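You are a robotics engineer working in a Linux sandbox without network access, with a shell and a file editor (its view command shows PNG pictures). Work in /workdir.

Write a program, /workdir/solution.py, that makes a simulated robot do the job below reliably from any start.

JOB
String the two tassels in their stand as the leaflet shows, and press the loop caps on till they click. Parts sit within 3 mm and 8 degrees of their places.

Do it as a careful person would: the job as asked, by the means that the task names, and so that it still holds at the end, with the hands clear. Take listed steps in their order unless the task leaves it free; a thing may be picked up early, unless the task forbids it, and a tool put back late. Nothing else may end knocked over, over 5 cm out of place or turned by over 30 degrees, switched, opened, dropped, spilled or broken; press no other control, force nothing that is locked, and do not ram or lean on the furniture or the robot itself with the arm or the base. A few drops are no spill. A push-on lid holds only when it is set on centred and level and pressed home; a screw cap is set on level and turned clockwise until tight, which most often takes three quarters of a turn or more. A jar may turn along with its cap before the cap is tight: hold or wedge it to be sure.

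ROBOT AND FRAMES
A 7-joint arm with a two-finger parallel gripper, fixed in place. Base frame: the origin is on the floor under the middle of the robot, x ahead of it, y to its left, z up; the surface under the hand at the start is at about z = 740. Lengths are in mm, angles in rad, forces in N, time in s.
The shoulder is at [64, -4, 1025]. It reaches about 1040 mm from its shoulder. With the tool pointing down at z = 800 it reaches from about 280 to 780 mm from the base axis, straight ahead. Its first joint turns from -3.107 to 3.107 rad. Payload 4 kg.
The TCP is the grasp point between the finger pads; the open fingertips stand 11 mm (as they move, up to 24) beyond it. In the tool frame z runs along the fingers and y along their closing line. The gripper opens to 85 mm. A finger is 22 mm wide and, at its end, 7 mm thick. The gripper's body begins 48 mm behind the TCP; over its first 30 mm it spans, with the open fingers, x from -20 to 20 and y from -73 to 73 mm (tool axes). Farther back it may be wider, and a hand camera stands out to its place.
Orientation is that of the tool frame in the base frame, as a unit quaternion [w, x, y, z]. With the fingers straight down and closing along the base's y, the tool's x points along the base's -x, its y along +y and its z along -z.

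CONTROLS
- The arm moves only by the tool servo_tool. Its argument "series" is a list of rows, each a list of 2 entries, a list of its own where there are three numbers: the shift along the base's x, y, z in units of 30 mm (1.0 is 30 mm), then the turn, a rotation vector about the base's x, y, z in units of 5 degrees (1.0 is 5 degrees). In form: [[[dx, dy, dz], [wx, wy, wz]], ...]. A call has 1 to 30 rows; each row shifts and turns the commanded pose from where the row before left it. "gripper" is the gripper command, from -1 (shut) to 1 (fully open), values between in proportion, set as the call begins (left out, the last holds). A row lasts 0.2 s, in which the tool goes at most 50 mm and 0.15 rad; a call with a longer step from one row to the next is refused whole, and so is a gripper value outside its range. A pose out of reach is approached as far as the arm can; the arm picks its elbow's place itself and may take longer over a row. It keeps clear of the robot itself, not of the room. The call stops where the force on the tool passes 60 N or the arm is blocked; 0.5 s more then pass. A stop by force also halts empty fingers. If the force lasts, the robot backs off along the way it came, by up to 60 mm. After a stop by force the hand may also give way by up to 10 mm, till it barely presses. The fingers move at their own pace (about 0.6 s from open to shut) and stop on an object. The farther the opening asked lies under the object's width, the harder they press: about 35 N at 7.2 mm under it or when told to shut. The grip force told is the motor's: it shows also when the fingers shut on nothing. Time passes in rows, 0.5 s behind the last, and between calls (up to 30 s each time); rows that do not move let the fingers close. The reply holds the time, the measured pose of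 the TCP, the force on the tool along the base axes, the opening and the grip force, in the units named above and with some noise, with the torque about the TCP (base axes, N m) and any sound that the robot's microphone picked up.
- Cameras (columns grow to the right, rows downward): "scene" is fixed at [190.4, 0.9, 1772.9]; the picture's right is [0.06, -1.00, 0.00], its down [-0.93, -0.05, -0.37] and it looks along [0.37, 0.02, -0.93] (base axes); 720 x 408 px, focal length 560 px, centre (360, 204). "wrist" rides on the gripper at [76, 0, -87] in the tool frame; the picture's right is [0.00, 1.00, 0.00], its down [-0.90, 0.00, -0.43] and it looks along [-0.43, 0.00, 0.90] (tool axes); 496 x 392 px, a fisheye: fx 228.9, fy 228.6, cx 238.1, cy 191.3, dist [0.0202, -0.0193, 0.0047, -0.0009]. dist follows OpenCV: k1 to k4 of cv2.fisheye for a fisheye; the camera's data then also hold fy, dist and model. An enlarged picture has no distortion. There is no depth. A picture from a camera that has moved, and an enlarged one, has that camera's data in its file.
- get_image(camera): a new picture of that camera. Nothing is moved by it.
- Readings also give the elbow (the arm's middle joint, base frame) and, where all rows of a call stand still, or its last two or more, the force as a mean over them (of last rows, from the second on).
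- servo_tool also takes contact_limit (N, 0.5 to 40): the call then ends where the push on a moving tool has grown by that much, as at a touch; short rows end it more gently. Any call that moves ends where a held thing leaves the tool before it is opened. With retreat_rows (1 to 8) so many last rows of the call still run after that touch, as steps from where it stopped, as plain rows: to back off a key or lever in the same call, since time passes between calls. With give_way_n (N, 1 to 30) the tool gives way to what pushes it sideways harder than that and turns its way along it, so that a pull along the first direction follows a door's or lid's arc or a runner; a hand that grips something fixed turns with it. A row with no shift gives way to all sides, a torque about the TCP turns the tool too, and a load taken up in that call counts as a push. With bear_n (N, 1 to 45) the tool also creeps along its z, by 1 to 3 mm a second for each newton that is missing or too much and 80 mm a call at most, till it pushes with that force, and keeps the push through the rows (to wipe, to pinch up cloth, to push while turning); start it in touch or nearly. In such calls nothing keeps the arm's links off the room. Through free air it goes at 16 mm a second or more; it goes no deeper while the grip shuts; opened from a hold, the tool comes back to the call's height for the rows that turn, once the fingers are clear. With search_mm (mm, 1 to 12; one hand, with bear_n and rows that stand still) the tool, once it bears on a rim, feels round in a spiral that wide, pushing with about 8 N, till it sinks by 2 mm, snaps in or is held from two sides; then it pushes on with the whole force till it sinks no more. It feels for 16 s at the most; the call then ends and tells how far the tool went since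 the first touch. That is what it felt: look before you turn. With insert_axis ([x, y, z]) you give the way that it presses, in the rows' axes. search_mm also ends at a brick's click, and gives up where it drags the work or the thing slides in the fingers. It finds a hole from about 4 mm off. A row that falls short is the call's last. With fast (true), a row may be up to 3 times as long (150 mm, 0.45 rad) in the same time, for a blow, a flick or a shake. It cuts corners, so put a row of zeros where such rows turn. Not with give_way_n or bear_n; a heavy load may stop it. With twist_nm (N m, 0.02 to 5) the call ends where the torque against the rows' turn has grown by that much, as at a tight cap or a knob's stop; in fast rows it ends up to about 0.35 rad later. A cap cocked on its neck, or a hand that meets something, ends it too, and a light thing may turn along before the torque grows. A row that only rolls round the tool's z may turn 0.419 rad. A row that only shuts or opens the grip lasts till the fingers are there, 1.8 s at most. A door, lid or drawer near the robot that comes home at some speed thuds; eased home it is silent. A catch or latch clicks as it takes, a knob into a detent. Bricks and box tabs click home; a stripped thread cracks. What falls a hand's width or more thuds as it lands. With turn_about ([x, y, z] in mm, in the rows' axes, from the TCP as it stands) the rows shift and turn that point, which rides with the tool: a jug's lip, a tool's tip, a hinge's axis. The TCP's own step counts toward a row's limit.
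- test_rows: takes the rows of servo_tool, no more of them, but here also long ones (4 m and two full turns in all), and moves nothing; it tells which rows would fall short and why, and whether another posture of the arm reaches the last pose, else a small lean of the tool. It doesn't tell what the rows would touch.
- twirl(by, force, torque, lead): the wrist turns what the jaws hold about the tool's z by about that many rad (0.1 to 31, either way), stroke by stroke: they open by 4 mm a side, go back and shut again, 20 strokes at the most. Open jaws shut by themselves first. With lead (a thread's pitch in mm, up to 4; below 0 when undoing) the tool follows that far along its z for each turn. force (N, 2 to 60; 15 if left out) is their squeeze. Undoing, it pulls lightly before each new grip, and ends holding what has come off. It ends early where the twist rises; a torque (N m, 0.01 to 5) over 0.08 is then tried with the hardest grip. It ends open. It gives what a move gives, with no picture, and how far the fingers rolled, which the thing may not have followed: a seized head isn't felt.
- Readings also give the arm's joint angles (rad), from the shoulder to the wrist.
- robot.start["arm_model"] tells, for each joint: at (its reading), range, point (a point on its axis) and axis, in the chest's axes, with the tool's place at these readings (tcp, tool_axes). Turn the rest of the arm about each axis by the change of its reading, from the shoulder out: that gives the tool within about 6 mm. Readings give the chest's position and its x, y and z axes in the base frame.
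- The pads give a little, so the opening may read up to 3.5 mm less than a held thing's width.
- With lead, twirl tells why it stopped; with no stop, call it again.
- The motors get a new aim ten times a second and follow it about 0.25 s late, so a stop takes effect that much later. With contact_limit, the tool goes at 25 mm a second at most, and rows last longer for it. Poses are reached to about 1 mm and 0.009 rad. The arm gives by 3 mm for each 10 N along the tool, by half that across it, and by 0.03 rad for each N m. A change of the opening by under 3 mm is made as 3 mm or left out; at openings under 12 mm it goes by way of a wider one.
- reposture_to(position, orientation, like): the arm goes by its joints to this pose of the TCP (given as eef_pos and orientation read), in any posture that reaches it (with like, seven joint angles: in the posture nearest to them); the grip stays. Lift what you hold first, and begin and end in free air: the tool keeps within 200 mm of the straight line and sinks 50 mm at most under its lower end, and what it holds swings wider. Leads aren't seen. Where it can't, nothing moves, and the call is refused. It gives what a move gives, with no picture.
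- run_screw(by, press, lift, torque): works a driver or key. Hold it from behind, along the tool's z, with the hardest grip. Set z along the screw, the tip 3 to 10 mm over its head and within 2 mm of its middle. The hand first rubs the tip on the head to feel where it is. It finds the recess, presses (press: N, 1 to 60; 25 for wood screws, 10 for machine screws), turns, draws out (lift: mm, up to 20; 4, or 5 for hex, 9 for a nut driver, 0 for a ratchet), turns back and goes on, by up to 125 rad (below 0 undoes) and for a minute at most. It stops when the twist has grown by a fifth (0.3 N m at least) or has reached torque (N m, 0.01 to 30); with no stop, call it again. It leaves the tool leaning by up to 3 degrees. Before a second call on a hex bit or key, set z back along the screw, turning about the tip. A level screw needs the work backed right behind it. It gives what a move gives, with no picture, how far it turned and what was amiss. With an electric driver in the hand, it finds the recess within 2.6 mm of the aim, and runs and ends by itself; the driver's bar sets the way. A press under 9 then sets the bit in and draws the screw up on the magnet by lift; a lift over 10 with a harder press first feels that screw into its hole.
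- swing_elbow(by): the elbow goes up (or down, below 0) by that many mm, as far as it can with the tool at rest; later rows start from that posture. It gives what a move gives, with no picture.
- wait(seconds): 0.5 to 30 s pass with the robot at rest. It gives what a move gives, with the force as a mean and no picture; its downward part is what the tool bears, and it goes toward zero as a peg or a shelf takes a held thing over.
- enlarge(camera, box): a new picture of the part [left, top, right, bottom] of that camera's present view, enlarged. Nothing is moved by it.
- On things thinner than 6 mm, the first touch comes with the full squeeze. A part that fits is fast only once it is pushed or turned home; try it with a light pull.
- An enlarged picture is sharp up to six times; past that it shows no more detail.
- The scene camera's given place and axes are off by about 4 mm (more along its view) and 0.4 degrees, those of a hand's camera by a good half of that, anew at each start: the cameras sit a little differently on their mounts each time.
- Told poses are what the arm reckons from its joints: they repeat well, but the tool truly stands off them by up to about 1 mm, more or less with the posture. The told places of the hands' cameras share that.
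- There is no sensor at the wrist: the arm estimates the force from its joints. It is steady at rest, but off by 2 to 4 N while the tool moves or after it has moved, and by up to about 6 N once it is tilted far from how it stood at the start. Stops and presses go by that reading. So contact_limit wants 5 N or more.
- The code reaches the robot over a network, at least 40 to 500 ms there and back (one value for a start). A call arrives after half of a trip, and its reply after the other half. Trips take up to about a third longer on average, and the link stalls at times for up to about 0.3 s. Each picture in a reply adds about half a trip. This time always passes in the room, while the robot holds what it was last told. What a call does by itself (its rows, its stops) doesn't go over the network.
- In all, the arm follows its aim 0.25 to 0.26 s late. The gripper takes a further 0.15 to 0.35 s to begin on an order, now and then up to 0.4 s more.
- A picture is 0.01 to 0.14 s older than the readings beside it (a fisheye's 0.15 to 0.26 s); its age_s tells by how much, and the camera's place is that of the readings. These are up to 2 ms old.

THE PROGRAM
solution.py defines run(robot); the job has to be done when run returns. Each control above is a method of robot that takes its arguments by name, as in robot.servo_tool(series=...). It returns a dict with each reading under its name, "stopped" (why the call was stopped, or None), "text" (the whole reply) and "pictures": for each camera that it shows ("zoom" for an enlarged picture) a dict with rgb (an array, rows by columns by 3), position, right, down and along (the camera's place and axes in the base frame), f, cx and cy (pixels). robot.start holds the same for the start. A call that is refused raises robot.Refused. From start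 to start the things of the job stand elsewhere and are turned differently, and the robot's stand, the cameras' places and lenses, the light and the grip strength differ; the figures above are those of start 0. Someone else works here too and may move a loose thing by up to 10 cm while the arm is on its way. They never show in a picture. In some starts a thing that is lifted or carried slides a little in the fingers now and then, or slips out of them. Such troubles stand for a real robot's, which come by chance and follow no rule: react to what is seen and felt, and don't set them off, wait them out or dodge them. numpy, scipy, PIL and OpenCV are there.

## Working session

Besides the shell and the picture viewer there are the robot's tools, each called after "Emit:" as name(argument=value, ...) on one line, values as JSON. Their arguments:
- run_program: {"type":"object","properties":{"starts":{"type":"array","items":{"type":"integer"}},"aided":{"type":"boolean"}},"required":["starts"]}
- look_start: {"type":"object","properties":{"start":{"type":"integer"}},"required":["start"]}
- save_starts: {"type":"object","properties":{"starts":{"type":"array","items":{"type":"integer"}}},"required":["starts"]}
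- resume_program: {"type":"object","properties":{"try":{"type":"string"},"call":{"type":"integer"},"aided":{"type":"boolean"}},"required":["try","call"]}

Start 0 reads:
clock: 0.0
eef_pos: [357.3, 289.5, 1095.4]
orientation: [0.0, 0.0, 1.0, 0.0]
wrist_force: [0.0, 0.0, 0.0]
moment: [0.0, 0.0, 0.0]
opening: 85.1
grasp_force: 0.0
joint angles: [0.721, 0.246, -0.065, 1.414, 0.016, 1.482, 2.356]
elbow: [139.9, 63.0, 1433.1]
chest position: [0.0, -0.2, 1024.9]
chest axes: [[1.0, 0.0, 0.0], [0.0, 1.0, 0.0], [0.0, 0.0, 1.0]]
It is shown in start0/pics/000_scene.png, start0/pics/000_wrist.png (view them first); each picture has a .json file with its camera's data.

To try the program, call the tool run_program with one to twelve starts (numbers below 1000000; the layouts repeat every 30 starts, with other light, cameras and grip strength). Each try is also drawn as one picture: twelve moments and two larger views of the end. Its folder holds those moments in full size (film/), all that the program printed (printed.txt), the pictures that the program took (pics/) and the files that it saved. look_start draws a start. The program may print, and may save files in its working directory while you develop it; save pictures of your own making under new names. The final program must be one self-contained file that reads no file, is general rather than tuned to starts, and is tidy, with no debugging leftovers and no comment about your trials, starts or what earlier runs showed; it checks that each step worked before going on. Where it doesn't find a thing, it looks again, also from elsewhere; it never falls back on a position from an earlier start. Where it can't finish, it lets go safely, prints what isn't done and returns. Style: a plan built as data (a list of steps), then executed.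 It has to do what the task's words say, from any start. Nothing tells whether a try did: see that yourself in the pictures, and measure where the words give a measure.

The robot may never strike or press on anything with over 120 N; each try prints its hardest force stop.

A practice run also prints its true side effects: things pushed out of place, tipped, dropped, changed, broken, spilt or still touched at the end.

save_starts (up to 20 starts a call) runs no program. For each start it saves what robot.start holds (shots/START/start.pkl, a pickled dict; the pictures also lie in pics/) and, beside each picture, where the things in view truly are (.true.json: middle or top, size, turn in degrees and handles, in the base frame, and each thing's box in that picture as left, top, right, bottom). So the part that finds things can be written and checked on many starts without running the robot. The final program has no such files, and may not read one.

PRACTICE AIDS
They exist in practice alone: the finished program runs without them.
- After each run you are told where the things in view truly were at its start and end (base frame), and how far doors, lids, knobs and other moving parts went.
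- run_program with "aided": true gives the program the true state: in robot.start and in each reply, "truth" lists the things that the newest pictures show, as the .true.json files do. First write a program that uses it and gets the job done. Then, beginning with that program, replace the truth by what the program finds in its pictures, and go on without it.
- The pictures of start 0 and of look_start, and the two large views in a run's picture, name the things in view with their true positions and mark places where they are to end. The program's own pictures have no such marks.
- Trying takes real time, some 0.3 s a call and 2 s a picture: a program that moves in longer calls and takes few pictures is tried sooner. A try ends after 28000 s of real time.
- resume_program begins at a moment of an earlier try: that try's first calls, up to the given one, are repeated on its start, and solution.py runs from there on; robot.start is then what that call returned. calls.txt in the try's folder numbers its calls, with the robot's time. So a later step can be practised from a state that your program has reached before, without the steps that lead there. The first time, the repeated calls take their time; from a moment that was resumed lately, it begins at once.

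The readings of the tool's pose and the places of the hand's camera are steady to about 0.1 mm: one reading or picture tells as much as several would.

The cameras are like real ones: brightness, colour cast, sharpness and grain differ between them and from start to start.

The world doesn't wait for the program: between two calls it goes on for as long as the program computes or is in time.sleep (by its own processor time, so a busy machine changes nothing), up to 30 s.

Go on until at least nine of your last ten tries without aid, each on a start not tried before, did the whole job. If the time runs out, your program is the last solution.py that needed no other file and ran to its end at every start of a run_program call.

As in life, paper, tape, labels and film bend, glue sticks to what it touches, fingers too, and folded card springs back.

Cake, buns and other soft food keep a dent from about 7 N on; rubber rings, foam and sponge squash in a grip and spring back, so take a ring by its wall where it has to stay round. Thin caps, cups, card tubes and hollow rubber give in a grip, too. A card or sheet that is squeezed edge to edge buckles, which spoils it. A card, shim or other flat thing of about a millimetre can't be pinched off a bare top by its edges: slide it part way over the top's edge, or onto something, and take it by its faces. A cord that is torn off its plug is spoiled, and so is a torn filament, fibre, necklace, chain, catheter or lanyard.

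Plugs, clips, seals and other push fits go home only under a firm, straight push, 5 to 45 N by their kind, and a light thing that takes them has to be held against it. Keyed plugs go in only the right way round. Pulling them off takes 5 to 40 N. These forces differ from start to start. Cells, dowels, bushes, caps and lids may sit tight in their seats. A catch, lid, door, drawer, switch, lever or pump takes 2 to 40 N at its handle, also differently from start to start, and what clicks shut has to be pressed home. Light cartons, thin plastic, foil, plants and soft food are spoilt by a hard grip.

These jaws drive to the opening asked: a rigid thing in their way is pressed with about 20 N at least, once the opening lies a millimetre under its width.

```bash
cd /workdir; ls -laR . | head -50; cat start0/pics/*.json; nproc; free -g
```

```text
.:
total 16
drwxr-xr-x  4 agent agent 4096 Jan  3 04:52 .
drwxr-xr-x 22 root  root  4096 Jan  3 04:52 ..
drwxr-xr-x  2 agent agent 4096 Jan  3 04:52 pics
drwxr-xr-x  3 agent agent 4096 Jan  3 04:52 start0

./pics:
total 8
drwxr-xr-x 2 agent agent 4096 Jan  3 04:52 .
drwxr-xr-x 4 agent agent 4096 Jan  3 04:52 ..

./start0:
total 12
drwxr-xr-x 3 agent agent 4096 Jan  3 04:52 .
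drwxr-xr-x 4 agent agent 4096 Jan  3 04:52 ..
drwxr-xr-x 2 agent agent 4096 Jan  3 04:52 pics

./start0/pics:
total 708
drwxr-xr-x 2 agent agent   4096 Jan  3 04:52 .
drwxr-xr-x 3 agent agent   4096 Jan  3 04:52 ..
-rw-r--r-- 1 agent agent    191 Jan  1  1970 000_scene.json
-rw-r--r-- 1 agent agent 421331 Jan  1  1970 000_scene.png
-rw-r--r-- 1 agent agent    269 Jan  1  1970 000_wrist.json
-rw-r--r-- 1 agent agent 283673 Jan  1  1970 000_wrist.png
{"position": [190.4, 0.9, 1772.9], "right": [0.0558, -0.9984, 0.0], "down": [-0.9285, -0.0519, -0.3676], "along": [0.3671, 0.0205, -0.93], "f": 560.5, "cx": 360.0, "cy": 204.0, "age_s": 0.02}{"position": [281.6, 289.1, 1182.9], "right": [0.0005, 1.0, 0.0003], "down": [0.9036, -0.0005, 0.4283], "along": [0.4283, 0.0001, -0.9037], "f": 228.9, "cx": 238.1, "cy": 191.3, "fy": 228.6, "dist": [0.0202, -0.0193, 0.0047, -0.0009], "model": "fisheye", "age_s": 0.24}2
               total        used        free      shared  buff/cache   available
Mem:               3           0           3           0           0           3
Swap:              0           0           0
```

View /workdir/start0/pics/000_scene.png

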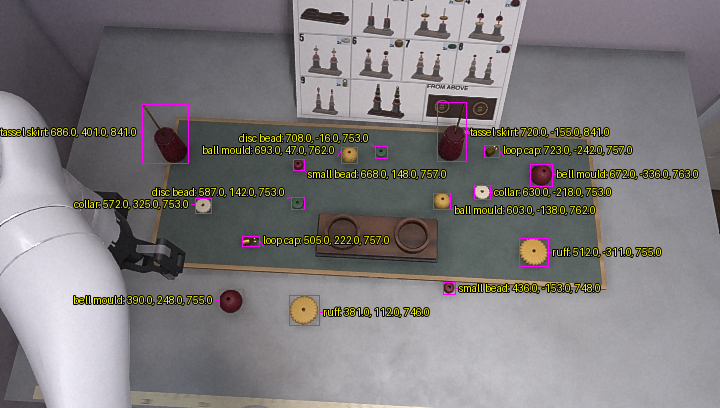

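View /workdir/start0/pics/000_wrist.png

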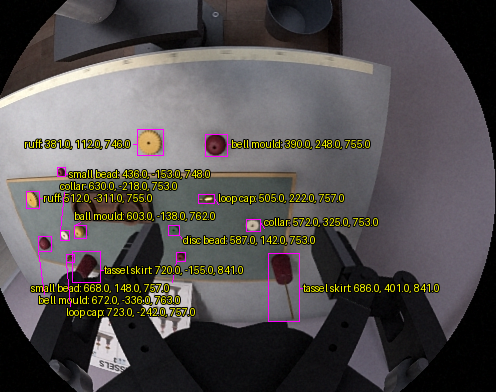

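Emit:
save_starts(starts=[0,1,2,3,4,5,6,7,8,9,10,11,12,13,14,15,16,17,18,19])

```text
shots/0: start.pkl, pics/000_scene.true.json, pics/000_wrist.true.json
shots/1: start.pkl, pics/000_scene.true.json, pics/000_wrist.true.json
shots/2: start.pkl, pics/000_scene.true.json, pics/000_wrist.true.json
shots/3: start.pkl, pics/000_scene.true.json, pics/000_wrist.true.json
shots/4: start.pkl, pics/000_scene.true.json, pics/000_wrist.true.json
shots/5: start.pkl, pics/000_scene.true.json, pics/000_wrist.true.json
shots/6: start.pkl, pics/000_scene.true.json, pics/000_wrist.true.json
shots/7: start.pkl, pics/000_scene.true.json, pics/000_wrist.true.json
shots/8: start.pkl, pics/000_scene.true.json, pics/000_wrist.true.json
shots/9: start.pkl, pics/000_scene.true.json, pics/000_wrist.true.json
shots/10: start.pkl, pics/000_scene.true.json, pics/000_wrist.true.json
shots/11: start.pkl, pics/000_scene.true.json, pics/000_wrist.true.json
shots/12: start.pkl, pics/000_scene.true.json, pics/000_wrist.true.json
shots/13: start.pkl, pics/000_scene.true.json, pics/000_wrist.true.json
shots/14: start.pkl, pics/000_scene.true.json, pics/000_wrist.true.json
shots/15: start.pkl, pics/000_scene.true.json, pics/000_wrist.true.json
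shots/16: start.pkl, pics/000_scene.true.json, pics/000_wrist.true.json
shots/17: start.pkl, pics/000_scene.true.json, pics/000_wrist.true.json
shots/18: start.pkl, pics/000_scene.true.json, pics/000_wrist.true.json
shots/19: start.pkl, pics/000_scene.true.json, pics/000_wrist.true.json
```

Emit:
look_start(start=1)

```text
clock: 0.0
eef_pos: [395.7, -202.6, 1101.6]
orientation: [0.0, 0.0, 1.0, 0.0]
wrist_force: [0.0, 0.0, 0.0]
moment: [0.0, 0.0, 0.0]
opening: 85.3
grasp_force: 0.0
joint angles: [-0.072, 0.199, 0.6, 1.485, -0.112, 1.492, -2.47]
elbow: [145.9, -13.1, 1437.3]
chest position: [0.0, -0.0, 1024.9]
chest axes: [[1.0, 0.0, 0.0], [0.0, 1.0, 0.0], [0.0, 0.0, 1.0]]
pictures: runs/002_start1/pics/000_scene.png, runs/002_start1/pics/000_wrist.png
```

```bash
cd /workdir; cat shots/0/pics/000_scene.true.json; echo; python3 -c "
import pickle
d=pickle.load(open('shots/0/start.pkl','rb'))
for k,v in d.items():
    if k!='pictures': print(k,v)
print({k:{a:(b if a!='rgb' else b.shape) for a,b in v.items()} for k,v in d['pictures'].items()})
"; ls shots/0/pics; python3 -V; pip list 2>/dev/null; which gcc g++ cc
```

```text
{"time_s": 0.0, "things": [{"name": "tassel skirt", "centre": [686.0, 401.0, 841.0], "size": [50.0, 50.0, 184.0], "yaw": 144.0, "tilt": 0, "foot_top_z": [749.0, 933.0], "box": [142, 104, 188, 163]}, {"name": "ruff", "centre": [381.0, 112.0, 746.0], "size": [52.0, 49.0, 13.0], "yaw": 17.0, "tilt": 0, "foot_top_z": [740.0, 753.0], "box": [289, 295, 319, 325]}, {"name": "bell mould", "centre": [390.0, 248.0, 755.0], "size": [42.0, 40.0, 29.0], "yaw": 59.0, "tilt": 0, "foot_top_z": [740.0, 769.0], "box": [219, 289, 243, 313]}, {"name": "collar", "centre": [572.0, 325.0, 753.0], "size": [30.0, 29.0, 9.0], "yaw": 143.0, "tilt": 0, "foot_top_z": [749.0, 758.0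], "box": [195, 198, 211, 213]}, {"name": "ball mould", "centre": [603.0, -138.0, 762.0], "size": [32.0, 30.0, 27.0], "yaw": 32.0, "tilt": 0, "foot_top_z": [749.0, 776.0], "box": [433, 193, 450, 209]}, {"name": "disc bead", "centre": [587.0, 142.0, 753.0], "size": [25.0, 24.0, 9.0], "yaw": -63.0, "tilt": 0, "foot_top_z": [749.0, 758.0], "box": [291, 197, 304, 209]}, {"name": "small bead", "centre": [668.0, 148.0, 757.0], "size": [21.0, 20.0, 16.0], "yaw": 77.0, "tilt": 0, "foot_top_z": [749.0, 765.0], "box": [293, 159, 304, 170]}, {"name": "tassel skirt", "centre": [720.0, -155.0, 841.0], "size": [50.0, 50.0, 184.0], "yaw": 10.0, "tilt": 0, "foot_top_z": [749.0, 933.0], "box": [437, 102, 466, 161]}, {"name": "ruff", "centre": [512.0, -311.0, 755.0], "size": [52.0, 49.0, 13.0], "yaw": 162.0, "tilt": 0, "foot_top_z": [749.0, 762.0], "box": [519, 238, 548, 266]}, {"name": "bell mould", "centre": [672.0, -336.0, 763.0], "size": [42.0, 40.0, 29.0], "yaw": 110.0, "tilt": 0, "foot_top_z": [749.0, 778.0], "box": [530, 164, 552, 186]}, {"name": "collar", "centre": [630.0, -218.0, 753.0], "size": [30.0, 29.0, 9.0], "yaw": 150.0, "tilt": 0, "foot_top_z": [749.0, 758.0], "box": [474, 185, 490, 199]}, {"name": "ball mould", "centre": [693.0, 47.0, 762.0], "size": [32.0, 30.0, 27.0], "yaw": -108.0, "tilt": 0, "foot_top_z": [749.0, 776.0], "box": [341, 147, 357, 163]}, {"name": "disc bead", "centre": [708.0, -16.0, 753.0], "size": [25.0, 24.0, 9.0], "yaw": 12.0, "tilt": 0, "foot_top_z": [749.0, 758.0], "box": [375, 146, 387, 158]}, {"name": "small bead", "centre": [436.0, -153.0, 748.0], "size": [21.0, 20.0, 16.0], "yaw": 81.0, "tilt": 0, "foot_top_z": [740.0, 756.0], "box": [443, 282, 455, 294]}, {"name": "loop cap", "centre": [505.0, 222.0, 757.0], "size": [19.0, 17.0, 32.0], "yaw":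 12.0, "tilt": 90, "foot_top_z": [744.0, 770.0], "box": [242, 236, 259, 246]}, {"name": "loop cap", "centre": [723.0, -242.0, 757.0], "size": [19.0, 17.0, 32.0], "yaw": 40.0, "tilt": 90, "foot_top_z": [745.0, 770.0], "box": [484, 145, 499, 157]}]}
stopped None
text clock: 0.0
eef_pos: [357.3, 289.5, 1095.4]
orientation: [0.0, 0.0, 1.0, 0.0]
wrist_force: [0.0, 0.0, 0.0]
moment: [0.0, 0.0, 0.0]
opening: 85.1
grasp_force: 0.0
joint angles: [0.721, 0.246, -0.065, 1.414, 0.016, 1.482, 2.356]
elbow: [139.9, 63.0, 1433.1]
chest position: [0.0, -0.2, 1024.9]
chest axes: [[1.0, 0.0, 0.0], [0.0, 1.0, 0.0], [0.0, 0.0, 1.0]]
clock 0.0
eef_pos [357.3, 289.5, 1095.4]
orientation [0.0, 0.0, 1.0, 0.0]
wrist_force [0.0, 0.0, 0.0]
moment [0.0, 0.0, 0.0]
opening 85.1
grasp_force 0.0
joint angles [0.721, 0.246, -0.065, 1.414, 0.016, 1.482, 2.356]
elbow [139.9, 63.0, 1433.1]
chest position [0.0, -0.2, 1024.9]
chest axes [[1.0, 0.0, 0.0], [0.0, 1.0, 0.0], [0.0, 0.0, 1.0]]
arm_model {'at': [0.721, 0.24662, -0.0644, 1.41441, 0.01588, 1.48091, 2.35619], 'range': [[-3.05433, 3.05433], [-2.19911, 2.19911], [-3.05433, 3.05433], [0.03491, 2.53073], [-3.05433, 3.05433], [-2.04204, 2.04204], [-3.05433, 3.05433]], 'point': [[60.0, 0.0, -128.4], [63.5, -4.0, 0.0], [106.3, 25.1, 204.0], [140.4, 63.5, 408.1], [282.8, 214.7, 389.5], [357.3, 289.4, 380.0], [357.2, 289.5, 212.6]], 'axis': [[0.0, 0.0, 1.0], [-0.6601, 0.7512, 0.0], [-0.1834, -0.1611, -0.9697], [-0.7056, 0.7084, 0.0157], [-0.7046, -0.7039, 0.0896], [-0.7067, 0.7075, -0.0001], [-0.0001, 0.0, 1.0]], 'slides': [False, False, False, False, False, False, False], 'tcp': [357.2, 289.5, 70.5], 'tool_axes': [[-1.0, 0.0005, -0.0001], [0.0005, 1.0, 0.0], [0.0001, 0.0, -1.0]]}
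{'scene': {'position': array([1.9040e+02, 9.0000e-01, 1.7729e+03]), 'right': array([ 0.0558, -0.9984,  0.    ]), 'down': array([-0.9285, -0.0519, -0.3676]), 'along': array([ 0.3671,  0.0205, -0.93  ]), 'f': 560.5, 'cx': 360.0, 'cy': 204.0, 'age_s': 0.02, 'rgb': (408, 720, 3)}, 'wrist': {'position': array([ 281.6,  289.1, 1182.9]), 'right': array([5.e-04, 1.e+00, 3.e-04]), 'down': array([ 9.036e-01, -5.000e-04,  4.283e-01]), 'along': array([ 4.283e-01,  1.000e-04, -9.037e-01]), 'f': 228.9, 'cx': 238.1, 'cy': 191.3, 'fy': 228.6, 'dist': array([ 0.0202, -0.0193,  0.0047, -0.0009]), 'model': 'fisheye', 'age_s': 0.24, 'rgb': (392, 496, 3)}}
000_scene.json
000_scene.png
000_scene.true.json
000_wrist.json
000_wrist.png
000_wrist.true.json
Python 3.13.15which: no gcc in (/usr/local/sbin:/usr/local/bin:/usr/sbin:/usr/bin:/sbin:/bin)
which: no g++ in (/usr/local/sbin:/usr/local/bin:/usr/sbin:/usr/bin:/sbin:/bin)
which: no cc in (/usr/local/sbin:/usr/local/bin:/usr/sbin:/usr/bin:/sbin:/bin)
```

View /workdir/runs/002_start1/pics/000_scene.png

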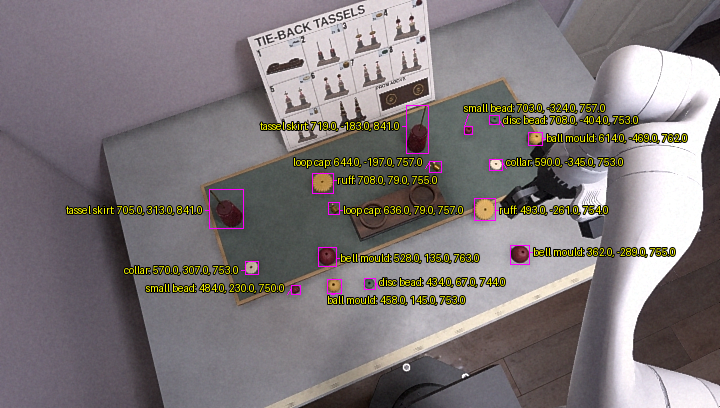

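```bash
cd /workdir; cat > solution.py <<'E'
def run(robot):
    for b in ([240,0,450,150],[245,20,345,95],[335,0,435,75],[255,75,355,150],[340,55,440,130],[340,170,460,250],[190,175,270,235],[300,165,360,225],[390,100,470,180],[230,240,390,300],[450,110,550,180]):
        r=robot.enlarge(camera="scene",box=b)
        print({k:(v if k!='rgb' else v.shape) for k,v in r['pictures']['zoom'].items()}, r['text'])
E
python3 -c "
from PIL import Image
for k in range(2):
    W=Image.new('RGB',(720*2,408*5))
    for i in range(10):
        W.paste(Image.open(f'shots/{k*10+i}/pics/000_scene.png'),(720*(i%2),408*(i//2)))
    W.save(f'sheet{k}.png')
import cv2,scipy,numpy;print(cv2.__version__,scipy.__version__,numpy.__version__)
"; python3 -c "import matplotlib" ; python3 -c "import sklearn"; python3 -c "import torch"; python3 -c "import numba"
```

```text
4.12.0 1.16.1 2.3.5Traceback (most recent call last):
  File "<string>", line 1, in <module>
    import matplotlib
ModuleNotFoundError: No module named 'matplotlib'
Traceback (most recent call last):
  File "<string>", line 1, in <module>
    import sklearn
ModuleNotFoundError: No module named 'sklearn'
Traceback (most recent call last):
  File "<string>", line 1, in <module>
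    import torch
ModuleNotFoundError: No module named 'torch'
Traceback (most recent call last):
  File "<string>", line 1, in <module>
    import numba
ModuleNotFoundError: No module named 'numba'
```

Emit:
run_program(starts=[1])

```text
start 1: the program ran to its end; ended at 2 s after 11 calls; force stops 0; side effects: none; picture: runs/003_start1/film.png
truly, at the start (base frame, mm): tassel skirt middle [705.0, 313.0, 841.0], turned -80.0 degrees; ruff middle [708.0, 79.0, 755.0], turned 155.0 degrees; bell mould middle [528.0, 135.0, 763.0], turned 28.0 degrees; collar middle [570.0, 307.0, 753.0], turned -108.0 degrees; ball mould middle [458.0, 145.0, 753.0], turned -22.0 degrees; disc bead middle [434.0, 67.0, 744.0], turned -73.0 degrees; small bead middle [484.0, 230.0, 750.0], turned -75.0 degrees; tassel skirt middle [719.0, -183.0, 841.0], turned 41.0 degrees; ruff middle [493.0, -261.0, 754.0], turned 29.0 degrees; bell mould middle [362.0, -289.0, 755.0], turned -117.0 degrees; collar middle [590.0, -345.0, 753.0], turned -28.0 degrees; ball mould middle [614.0, -469.0, 762.0], turned -3.0 degrees; disc bead middle [708.0, -404.0, 753.0], turned -109.0 degrees; small bead middle [703.0, -324.0, 757.0], turned -24.0 degrees; loop cap middle [636.0, 79.0, 757.0], turned 107.0 degrees; loop cap middle [644.0, -197.0, 757.0], turned 117.0 degrees
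truly, at the end (base frame, mm): tassel skirt middle [705.0, 313.0, 841.0], turned -80.0 degrees; ruff middle [708.0, 79.0, 755.0], turned 155.0 degrees; bell mould middle [528.0, 135.0, 763.0], turned 28.0 degrees; collar middle [570.0, 307.0, 753.0], turned -108.0 degrees; ball mould middle [458.0, 145.0, 753.0], turned -22.0 degrees; disc bead middle [434.0, 67.0, 744.0], turned -73.0 degrees; small bead middle [484.0, 230.0, 750.0], turned -75.0 degrees; tassel skirt middle [719.0, -183.0, 841.0], turned 41.0 degrees; ruff middle [493.0, -261.0, 754.0], turned 29.0 degrees; bell mould middle [362.0, -289.0, 755.0], turned -117.0 degrees; collar middle [590.0, -345.0, 753.0], turned -28.0 degrees; ball mould middle [614.0, -469.0, 762.0], turned -3.0 degrees; disc bead middle [708.0, -404.0, 753.0], turned -109.0 degrees; small bead middle [703.0, -324.0, 757.0], turned -24.0 degrees; loop cap middle [636.0, 79.0, 757.0], turned 107.0 degrees; loop cap middle [644.0, -197.0, 757.0], turned 117.0 degrees
: 0.051, 'rgb': (408, 720, 3)} 5.44 times; it has an f, cx and cy of its own
{'position': array([ 257.4,  162.7, 1793.6]), 'right': array([-0.377 , -0.9262,  0.    ]), 'down': array([-0.8691,  0.3538, -0.3458]), 'along': array([ 0.3203, -0.1304, -0.9383]), 'f': 2444.2, 'cx': 659.2, 'cy': 701.8, 'age_s': 0.031, 'rgb': (408, 720, 3)} 5.44 times; it has an f, cx and cy of its own
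{'position': array([ 257.4,  162.7, 1793.6]), 'right': array([-0.377 , -0.9262,  0.    ]), 'down': array([-0.8691,  0.3538, -0.3458]), 'along': array([ 0.3203, -0.1304, -0.9383]), 'f': 2444.2, 'cx': 196.8, 'cy': 810.6, 'age_s': 0.033, 'rgb': (408, 720, 3)} 5.44 times; it has an f, cx and cy of its own
{'position': array([ 257.4,  162.7, 1793.6]), 'right': array([-0.377 , -0.9262,  0.    ]), 'down': array([-0.8691,  0.3538, -0.3458]), 'along': array([ 0.3203, -0.1304, -0.9383]), 'f': 2291.5, 'cx': 156.0, 'cy': 173.4, 'age_s': 0.046, 'rgb': (408, 720, 3)} 5.10 times; it has an f, cx and cy of its own
{'position': array([ 257.4,  162.7, 1793.6]), 'right': array([-0.377 , -0.9262,  0.    ]), 'down': array([-0.8691,  0.3538, -0.3458]), 'along': array([ 0.3203, -0.1304, -0.9383]), 'f': 3055.3, 'cx': 1244.0, 'cy': 197.2, 'age_s': 0.035, 'rgb': (408, 720, 3)} 6.80 times; it has an f, cx and cy of its own
{'position': array([ 257.4,  162.7, 1793.6]), 'right': array([-0.377 , -0.9262,  0.    ]), 'down': array([-0.8691,  0.3538, -0.3458]), 'along': array([ 0.3203, -0.1304, -0.9383]), 'f': 3055.3, 'cx': 564.0, 'cy': 265.2, 'age_s': 0.037, 'rgb': (408, 720, 3)} 6.80 times; it has an f, cx and cy of its own
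{'position': array([ 257.4,  162.7, 1793.6]), 'right': array([-0.377 , -0.9262,  0.    ]), 'down': array([-0.8691,  0.3538, -0.3458]), 'along': array([ 0.3203, -0.1304, -0.9383]), 'f': 2291.5, 'cx': 3.0, 'cy': 530.4, 'age_s': 0.05, 'rgb': (408, 720, 3)} 5.10 times; it has an f, cx and cy of its own
{'position': array([ 257.4,  162.7, 1793.6]), 'right': array([-0.377 , -0.9262,  0.    ]), 'down': array([-0.8691,  0.3538, -0.3458]), 'along': array([ 0.3203, -0.1304, -0.9383]), 'f': 2021.9, 'cx': 585.0, 'cy': -93.0, 'age_s': 0.029, 'rgb': (408, 720, 3)} 4.50 times; it has an f, cx and cy of its own
{'position': array([ 257.4,  162.7, 1793.6]), 'right': array([-0.377 , -0.9262,  0.    ]), 'down': array([-0.8691,  0.3538, -0.3458]), 'along': array([ 0.3203, -0.1304, -0.9383]), 'f': 2618.8, 'cx': -456.0, 'cy': 547.9, 'age_s': 0.032, 'rgb': (408, 720, 3)} 5.83 times; it has an f, cx and cy of its own
```

View /workdir/sheet0.png

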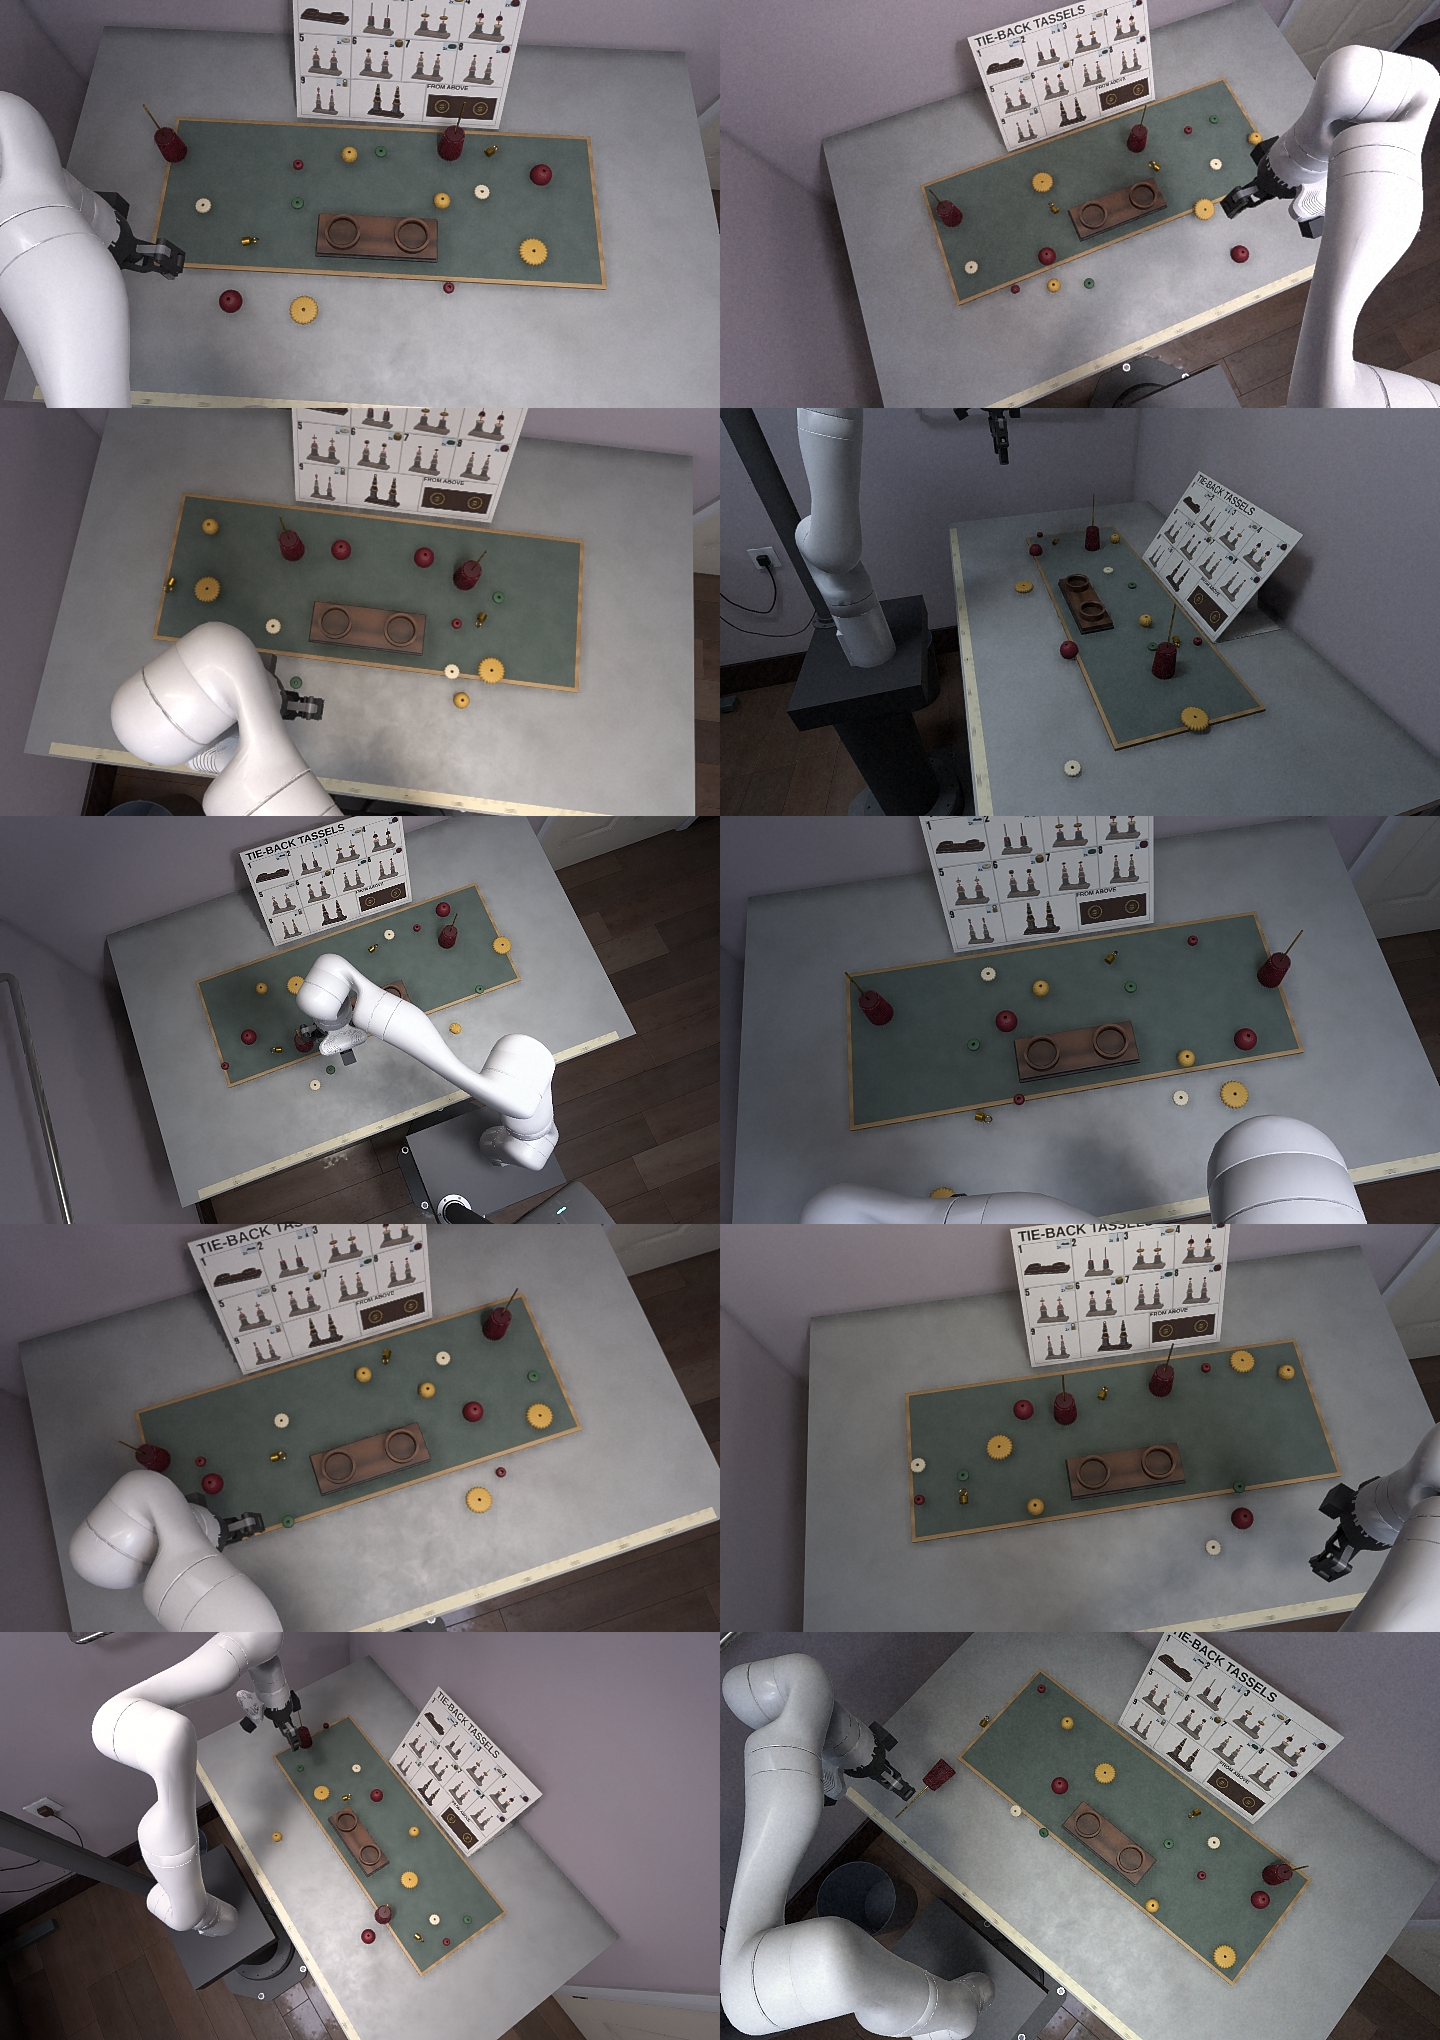

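View /workdir/sheet1.png

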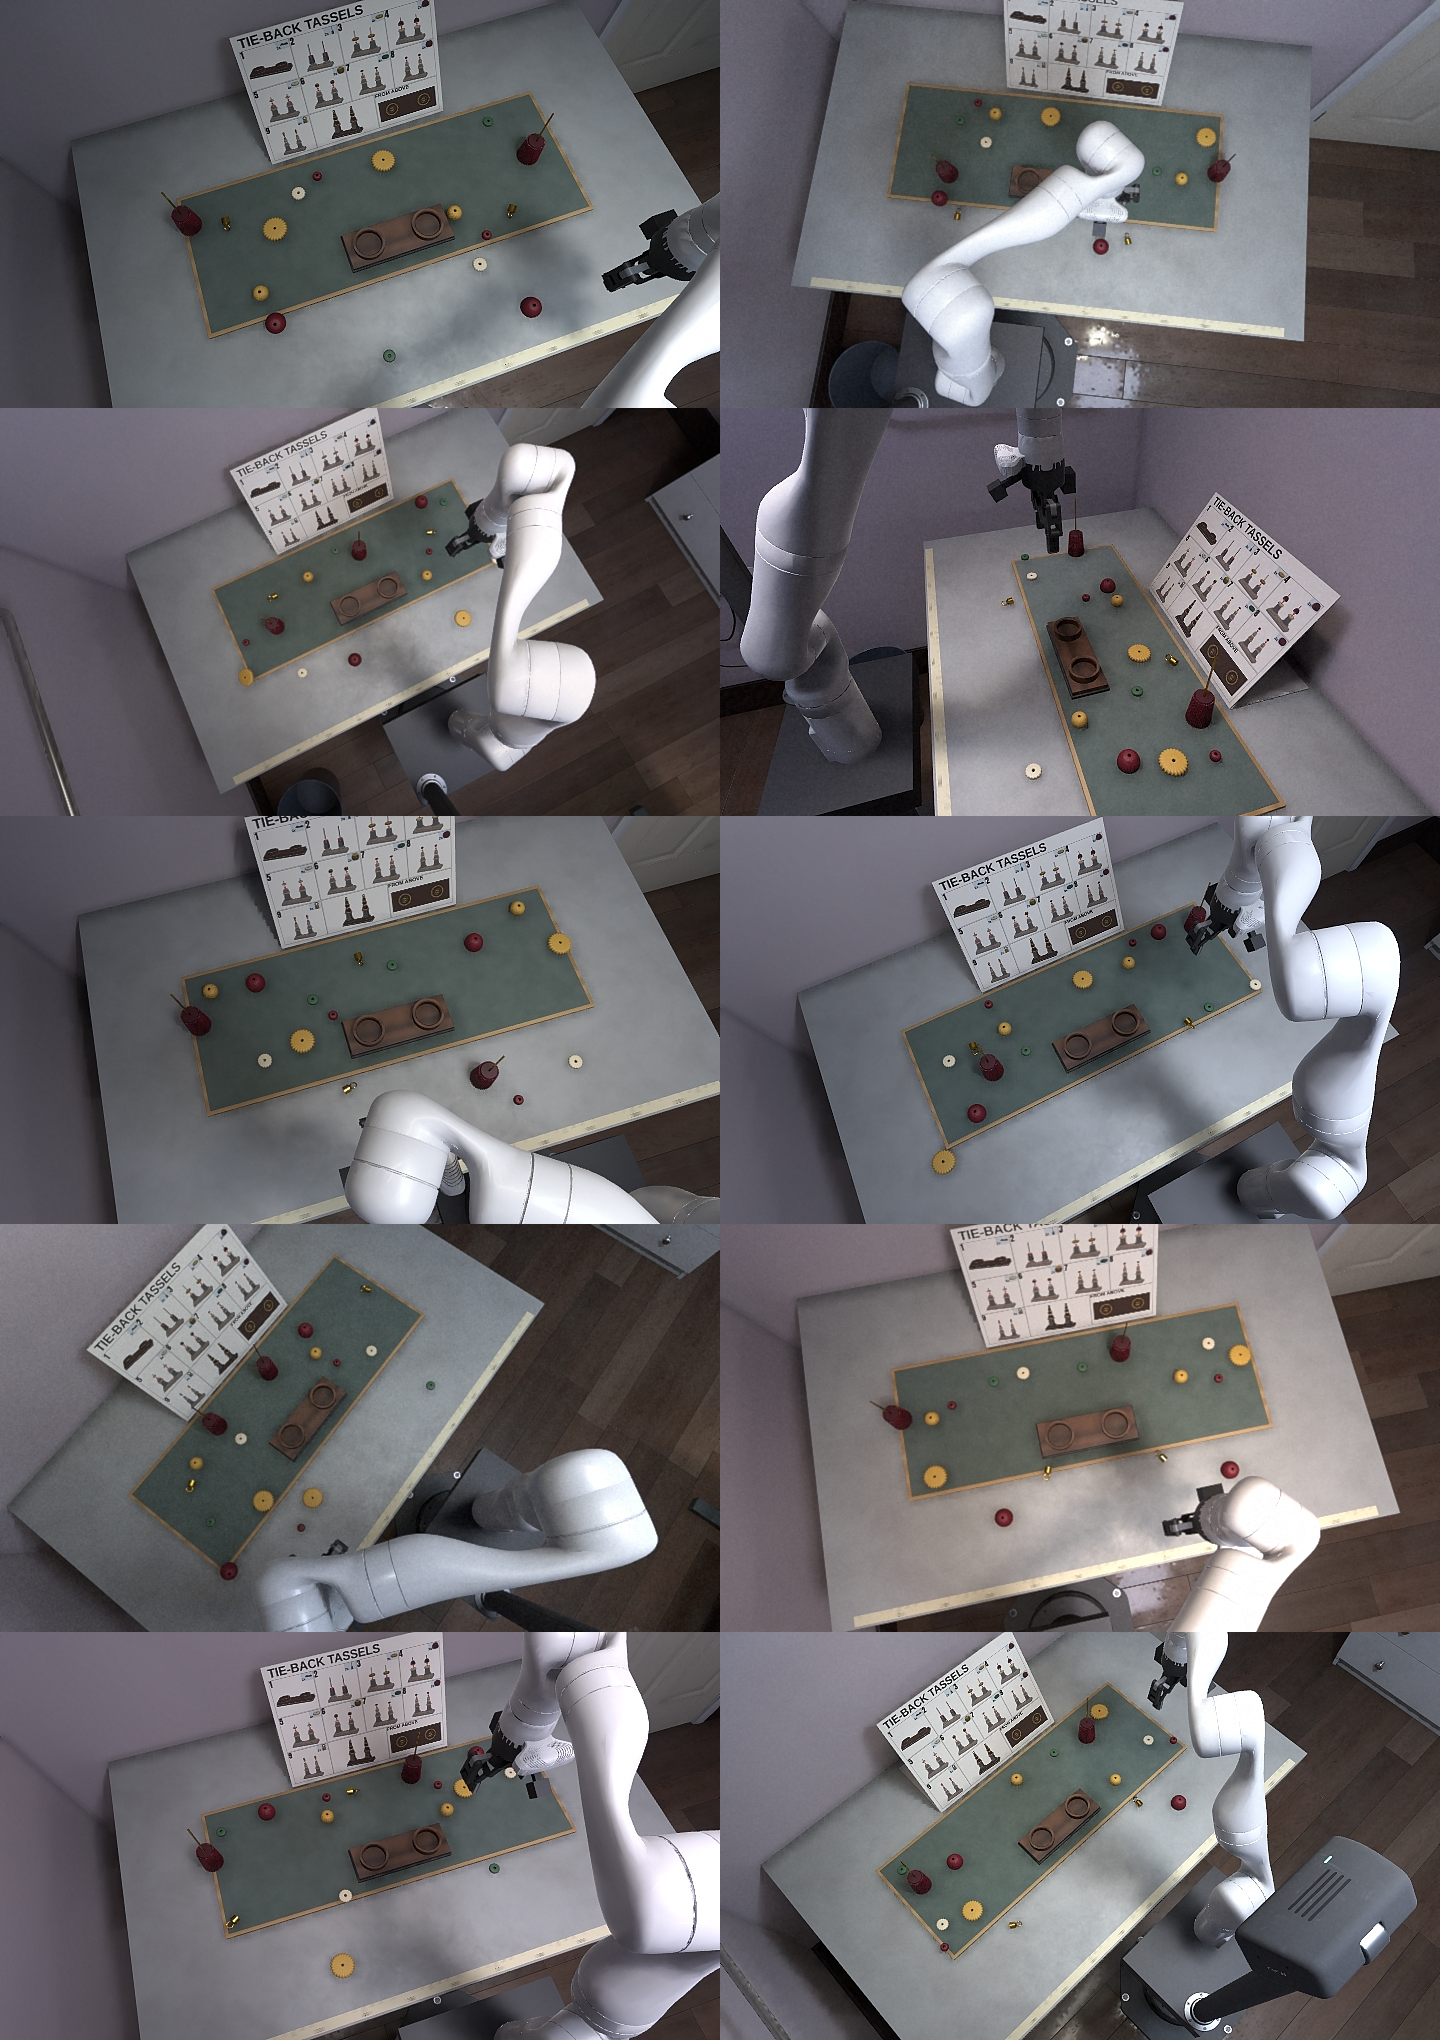

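```bash
cd /workdir; ls runs/003_start1/* ; python3 -c "
from PIL import Image
import glob
fs=sorted(glob.glob('runs/003_start1/pics/*zoom*.png'))
W=Image.new('RGB',(720*2,408*3))
for i,f in enumerate(fs[:6]): W.paste(Image.open(f),(720*(i%2),408*(i//2)))
W.save('a.png')
W=Image.new('RGB',(720*2,408*3))
for i,f in enumerate(fs[6:]): W.paste(Image.open(f),(720*(i%2),408*(i//2)))
W.save('b.png')
import json
for s in range(20):
    T={}
    for c in ('scene','wrist'):
        for t in json.load(open(f'shots/{s}/pics/000_{c}.true.json'))['things']:
            T[(t['name'],tuple(t['centre']))]=t
    import numpy as np
    C=np.array([t['centre'] for t in T.values()])
    print(s,len(T),C.min(0),C.max(0),np.hypot(C[:,0],C[:,1]).max().round(),np.hypot(C[:,0],C[:,1]).min().round(),[(t['name'],t['tilt'],t['centre']) for t in T.values() if t['tilt'] not in ((90,) if t['name']=='loop cap' else (0,))])
"
```

```text
runs/003_start1/calls.txt
runs/003_start1/film.png
runs/003_start1/printed.txt
runs/003_start1/solution.py

runs/003_start1/film:
00_0s.png
01_0s.png
02_0s.png
03_0s.png
04_0s.png
05_0s.png
06_2s.png
07_2s.png
08_2s.png
09_2s.png
10_2s.png
11_2s.png

runs/003_start1/pics:
000_scene.json
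000_scene.png
000_wrist.json
000_wrist.png
001_zoom.json
001_zoom.png
002_zoom.json
002_zoom.png
003_zoom.json
003_zoom.png
004_zoom.json
004_zoom.png
005_zoom.json
005_zoom.png
006_zoom.json
006_zoom.png
007_zoom.json
007_zoom.png
008_zoom.json
008_zoom.png
009_zoom.json
009_zoom.png
010_zoom.json
010_zoom.png
011_zoom.json
011_zoom.png
0 16 [ 381. -336.  746.] [723. 401. 841.] 795.0 397.0 []
1 16 [ 362. -469.  744.] [719. 313. 841.] 815.0 439.0 [('small bead', 84, [484.0, 230.0, 750.0]), ('ruff', 21, [493.0, -261.0, 754.0])]
2 16 [392. -74. 744.] [695. 597. 841.] 878.0 404.0 []
3 16 [ 416. -409.  744.] [784. 452. 841.] 849.0 469.0 [('bell mould', 18, [486.0, -128.0, 760.0])]
4 16 [ 375. -234.  744.] [720. 604. 841.] 810.0 384.0 [('ball mould', 83, [384.0, -17.0, 755.0])]
5 16 [ 284. -593.  744.] [930. 117. 841.] 934.0 444.0 []
6 16 [ 380. -492.  746.] [715. 288. 841.] 839.0 461.0 [('small bead', 180, [418.0, -356.0, 748.0])]
7 16 [ 121. -834.  744.] [ 703. -166.  841.] 859.0 450.0 []
8 16 [ 318. -411.  753.] [686. 411. 841.] 785.0 345.0 []
9 16 [ 329. -389.  748.] [724. 426. 841.] 813.0 460.0 [('tassel skirt', 94, [329.0, 415.0, 758.0]), ('collar', 30, [442.0, 210.0, 750.0]), ('disc bead', 44, [444.0, 122.0, 750.0])]
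10 16 [ 298. -462.  744.] [722. 296. 841.] 832.0 301.0 [('bell mould', 16, [433.0, 179.0, 759.0])]
11 16 [ 380. -535.  748.] [728. 175. 841.] 859.0 444.0 []
12 16 [ 340. -334.  744.] [734. 520. 841.] 763.0 372.0 [('ruff', 23, [469.0, 520.0, 754.0])]
13 16 [ 374. -234.  744.] [723. 514. 841.] 814.0 407.0 []
14 16 [-127. -667.  744.] [ 692. -254.  841.] 929.0 270.0 []
15 16 [ 427. -286.  746.] [732. 579. 841.] 808.0 460.0 []
16 16 [ 369. -304.  744.] [751. 500. 841.] 808.0 412.0 [('bell mould', 23, [490.0, 500.0, 761.0])]
17 16 [ 420. -561.  749.] [748. 253. 841.] 884.0 424.0 [('loop cap', 86, [487.0, -320.0, 749.0])]
18 16 [ 317. -258.  744.] [722. 507. 841.] 849.0 428.0 []
19 16 [ 350. -329.  748.] [720. 510. 841.] 855.0 402.0 []
```

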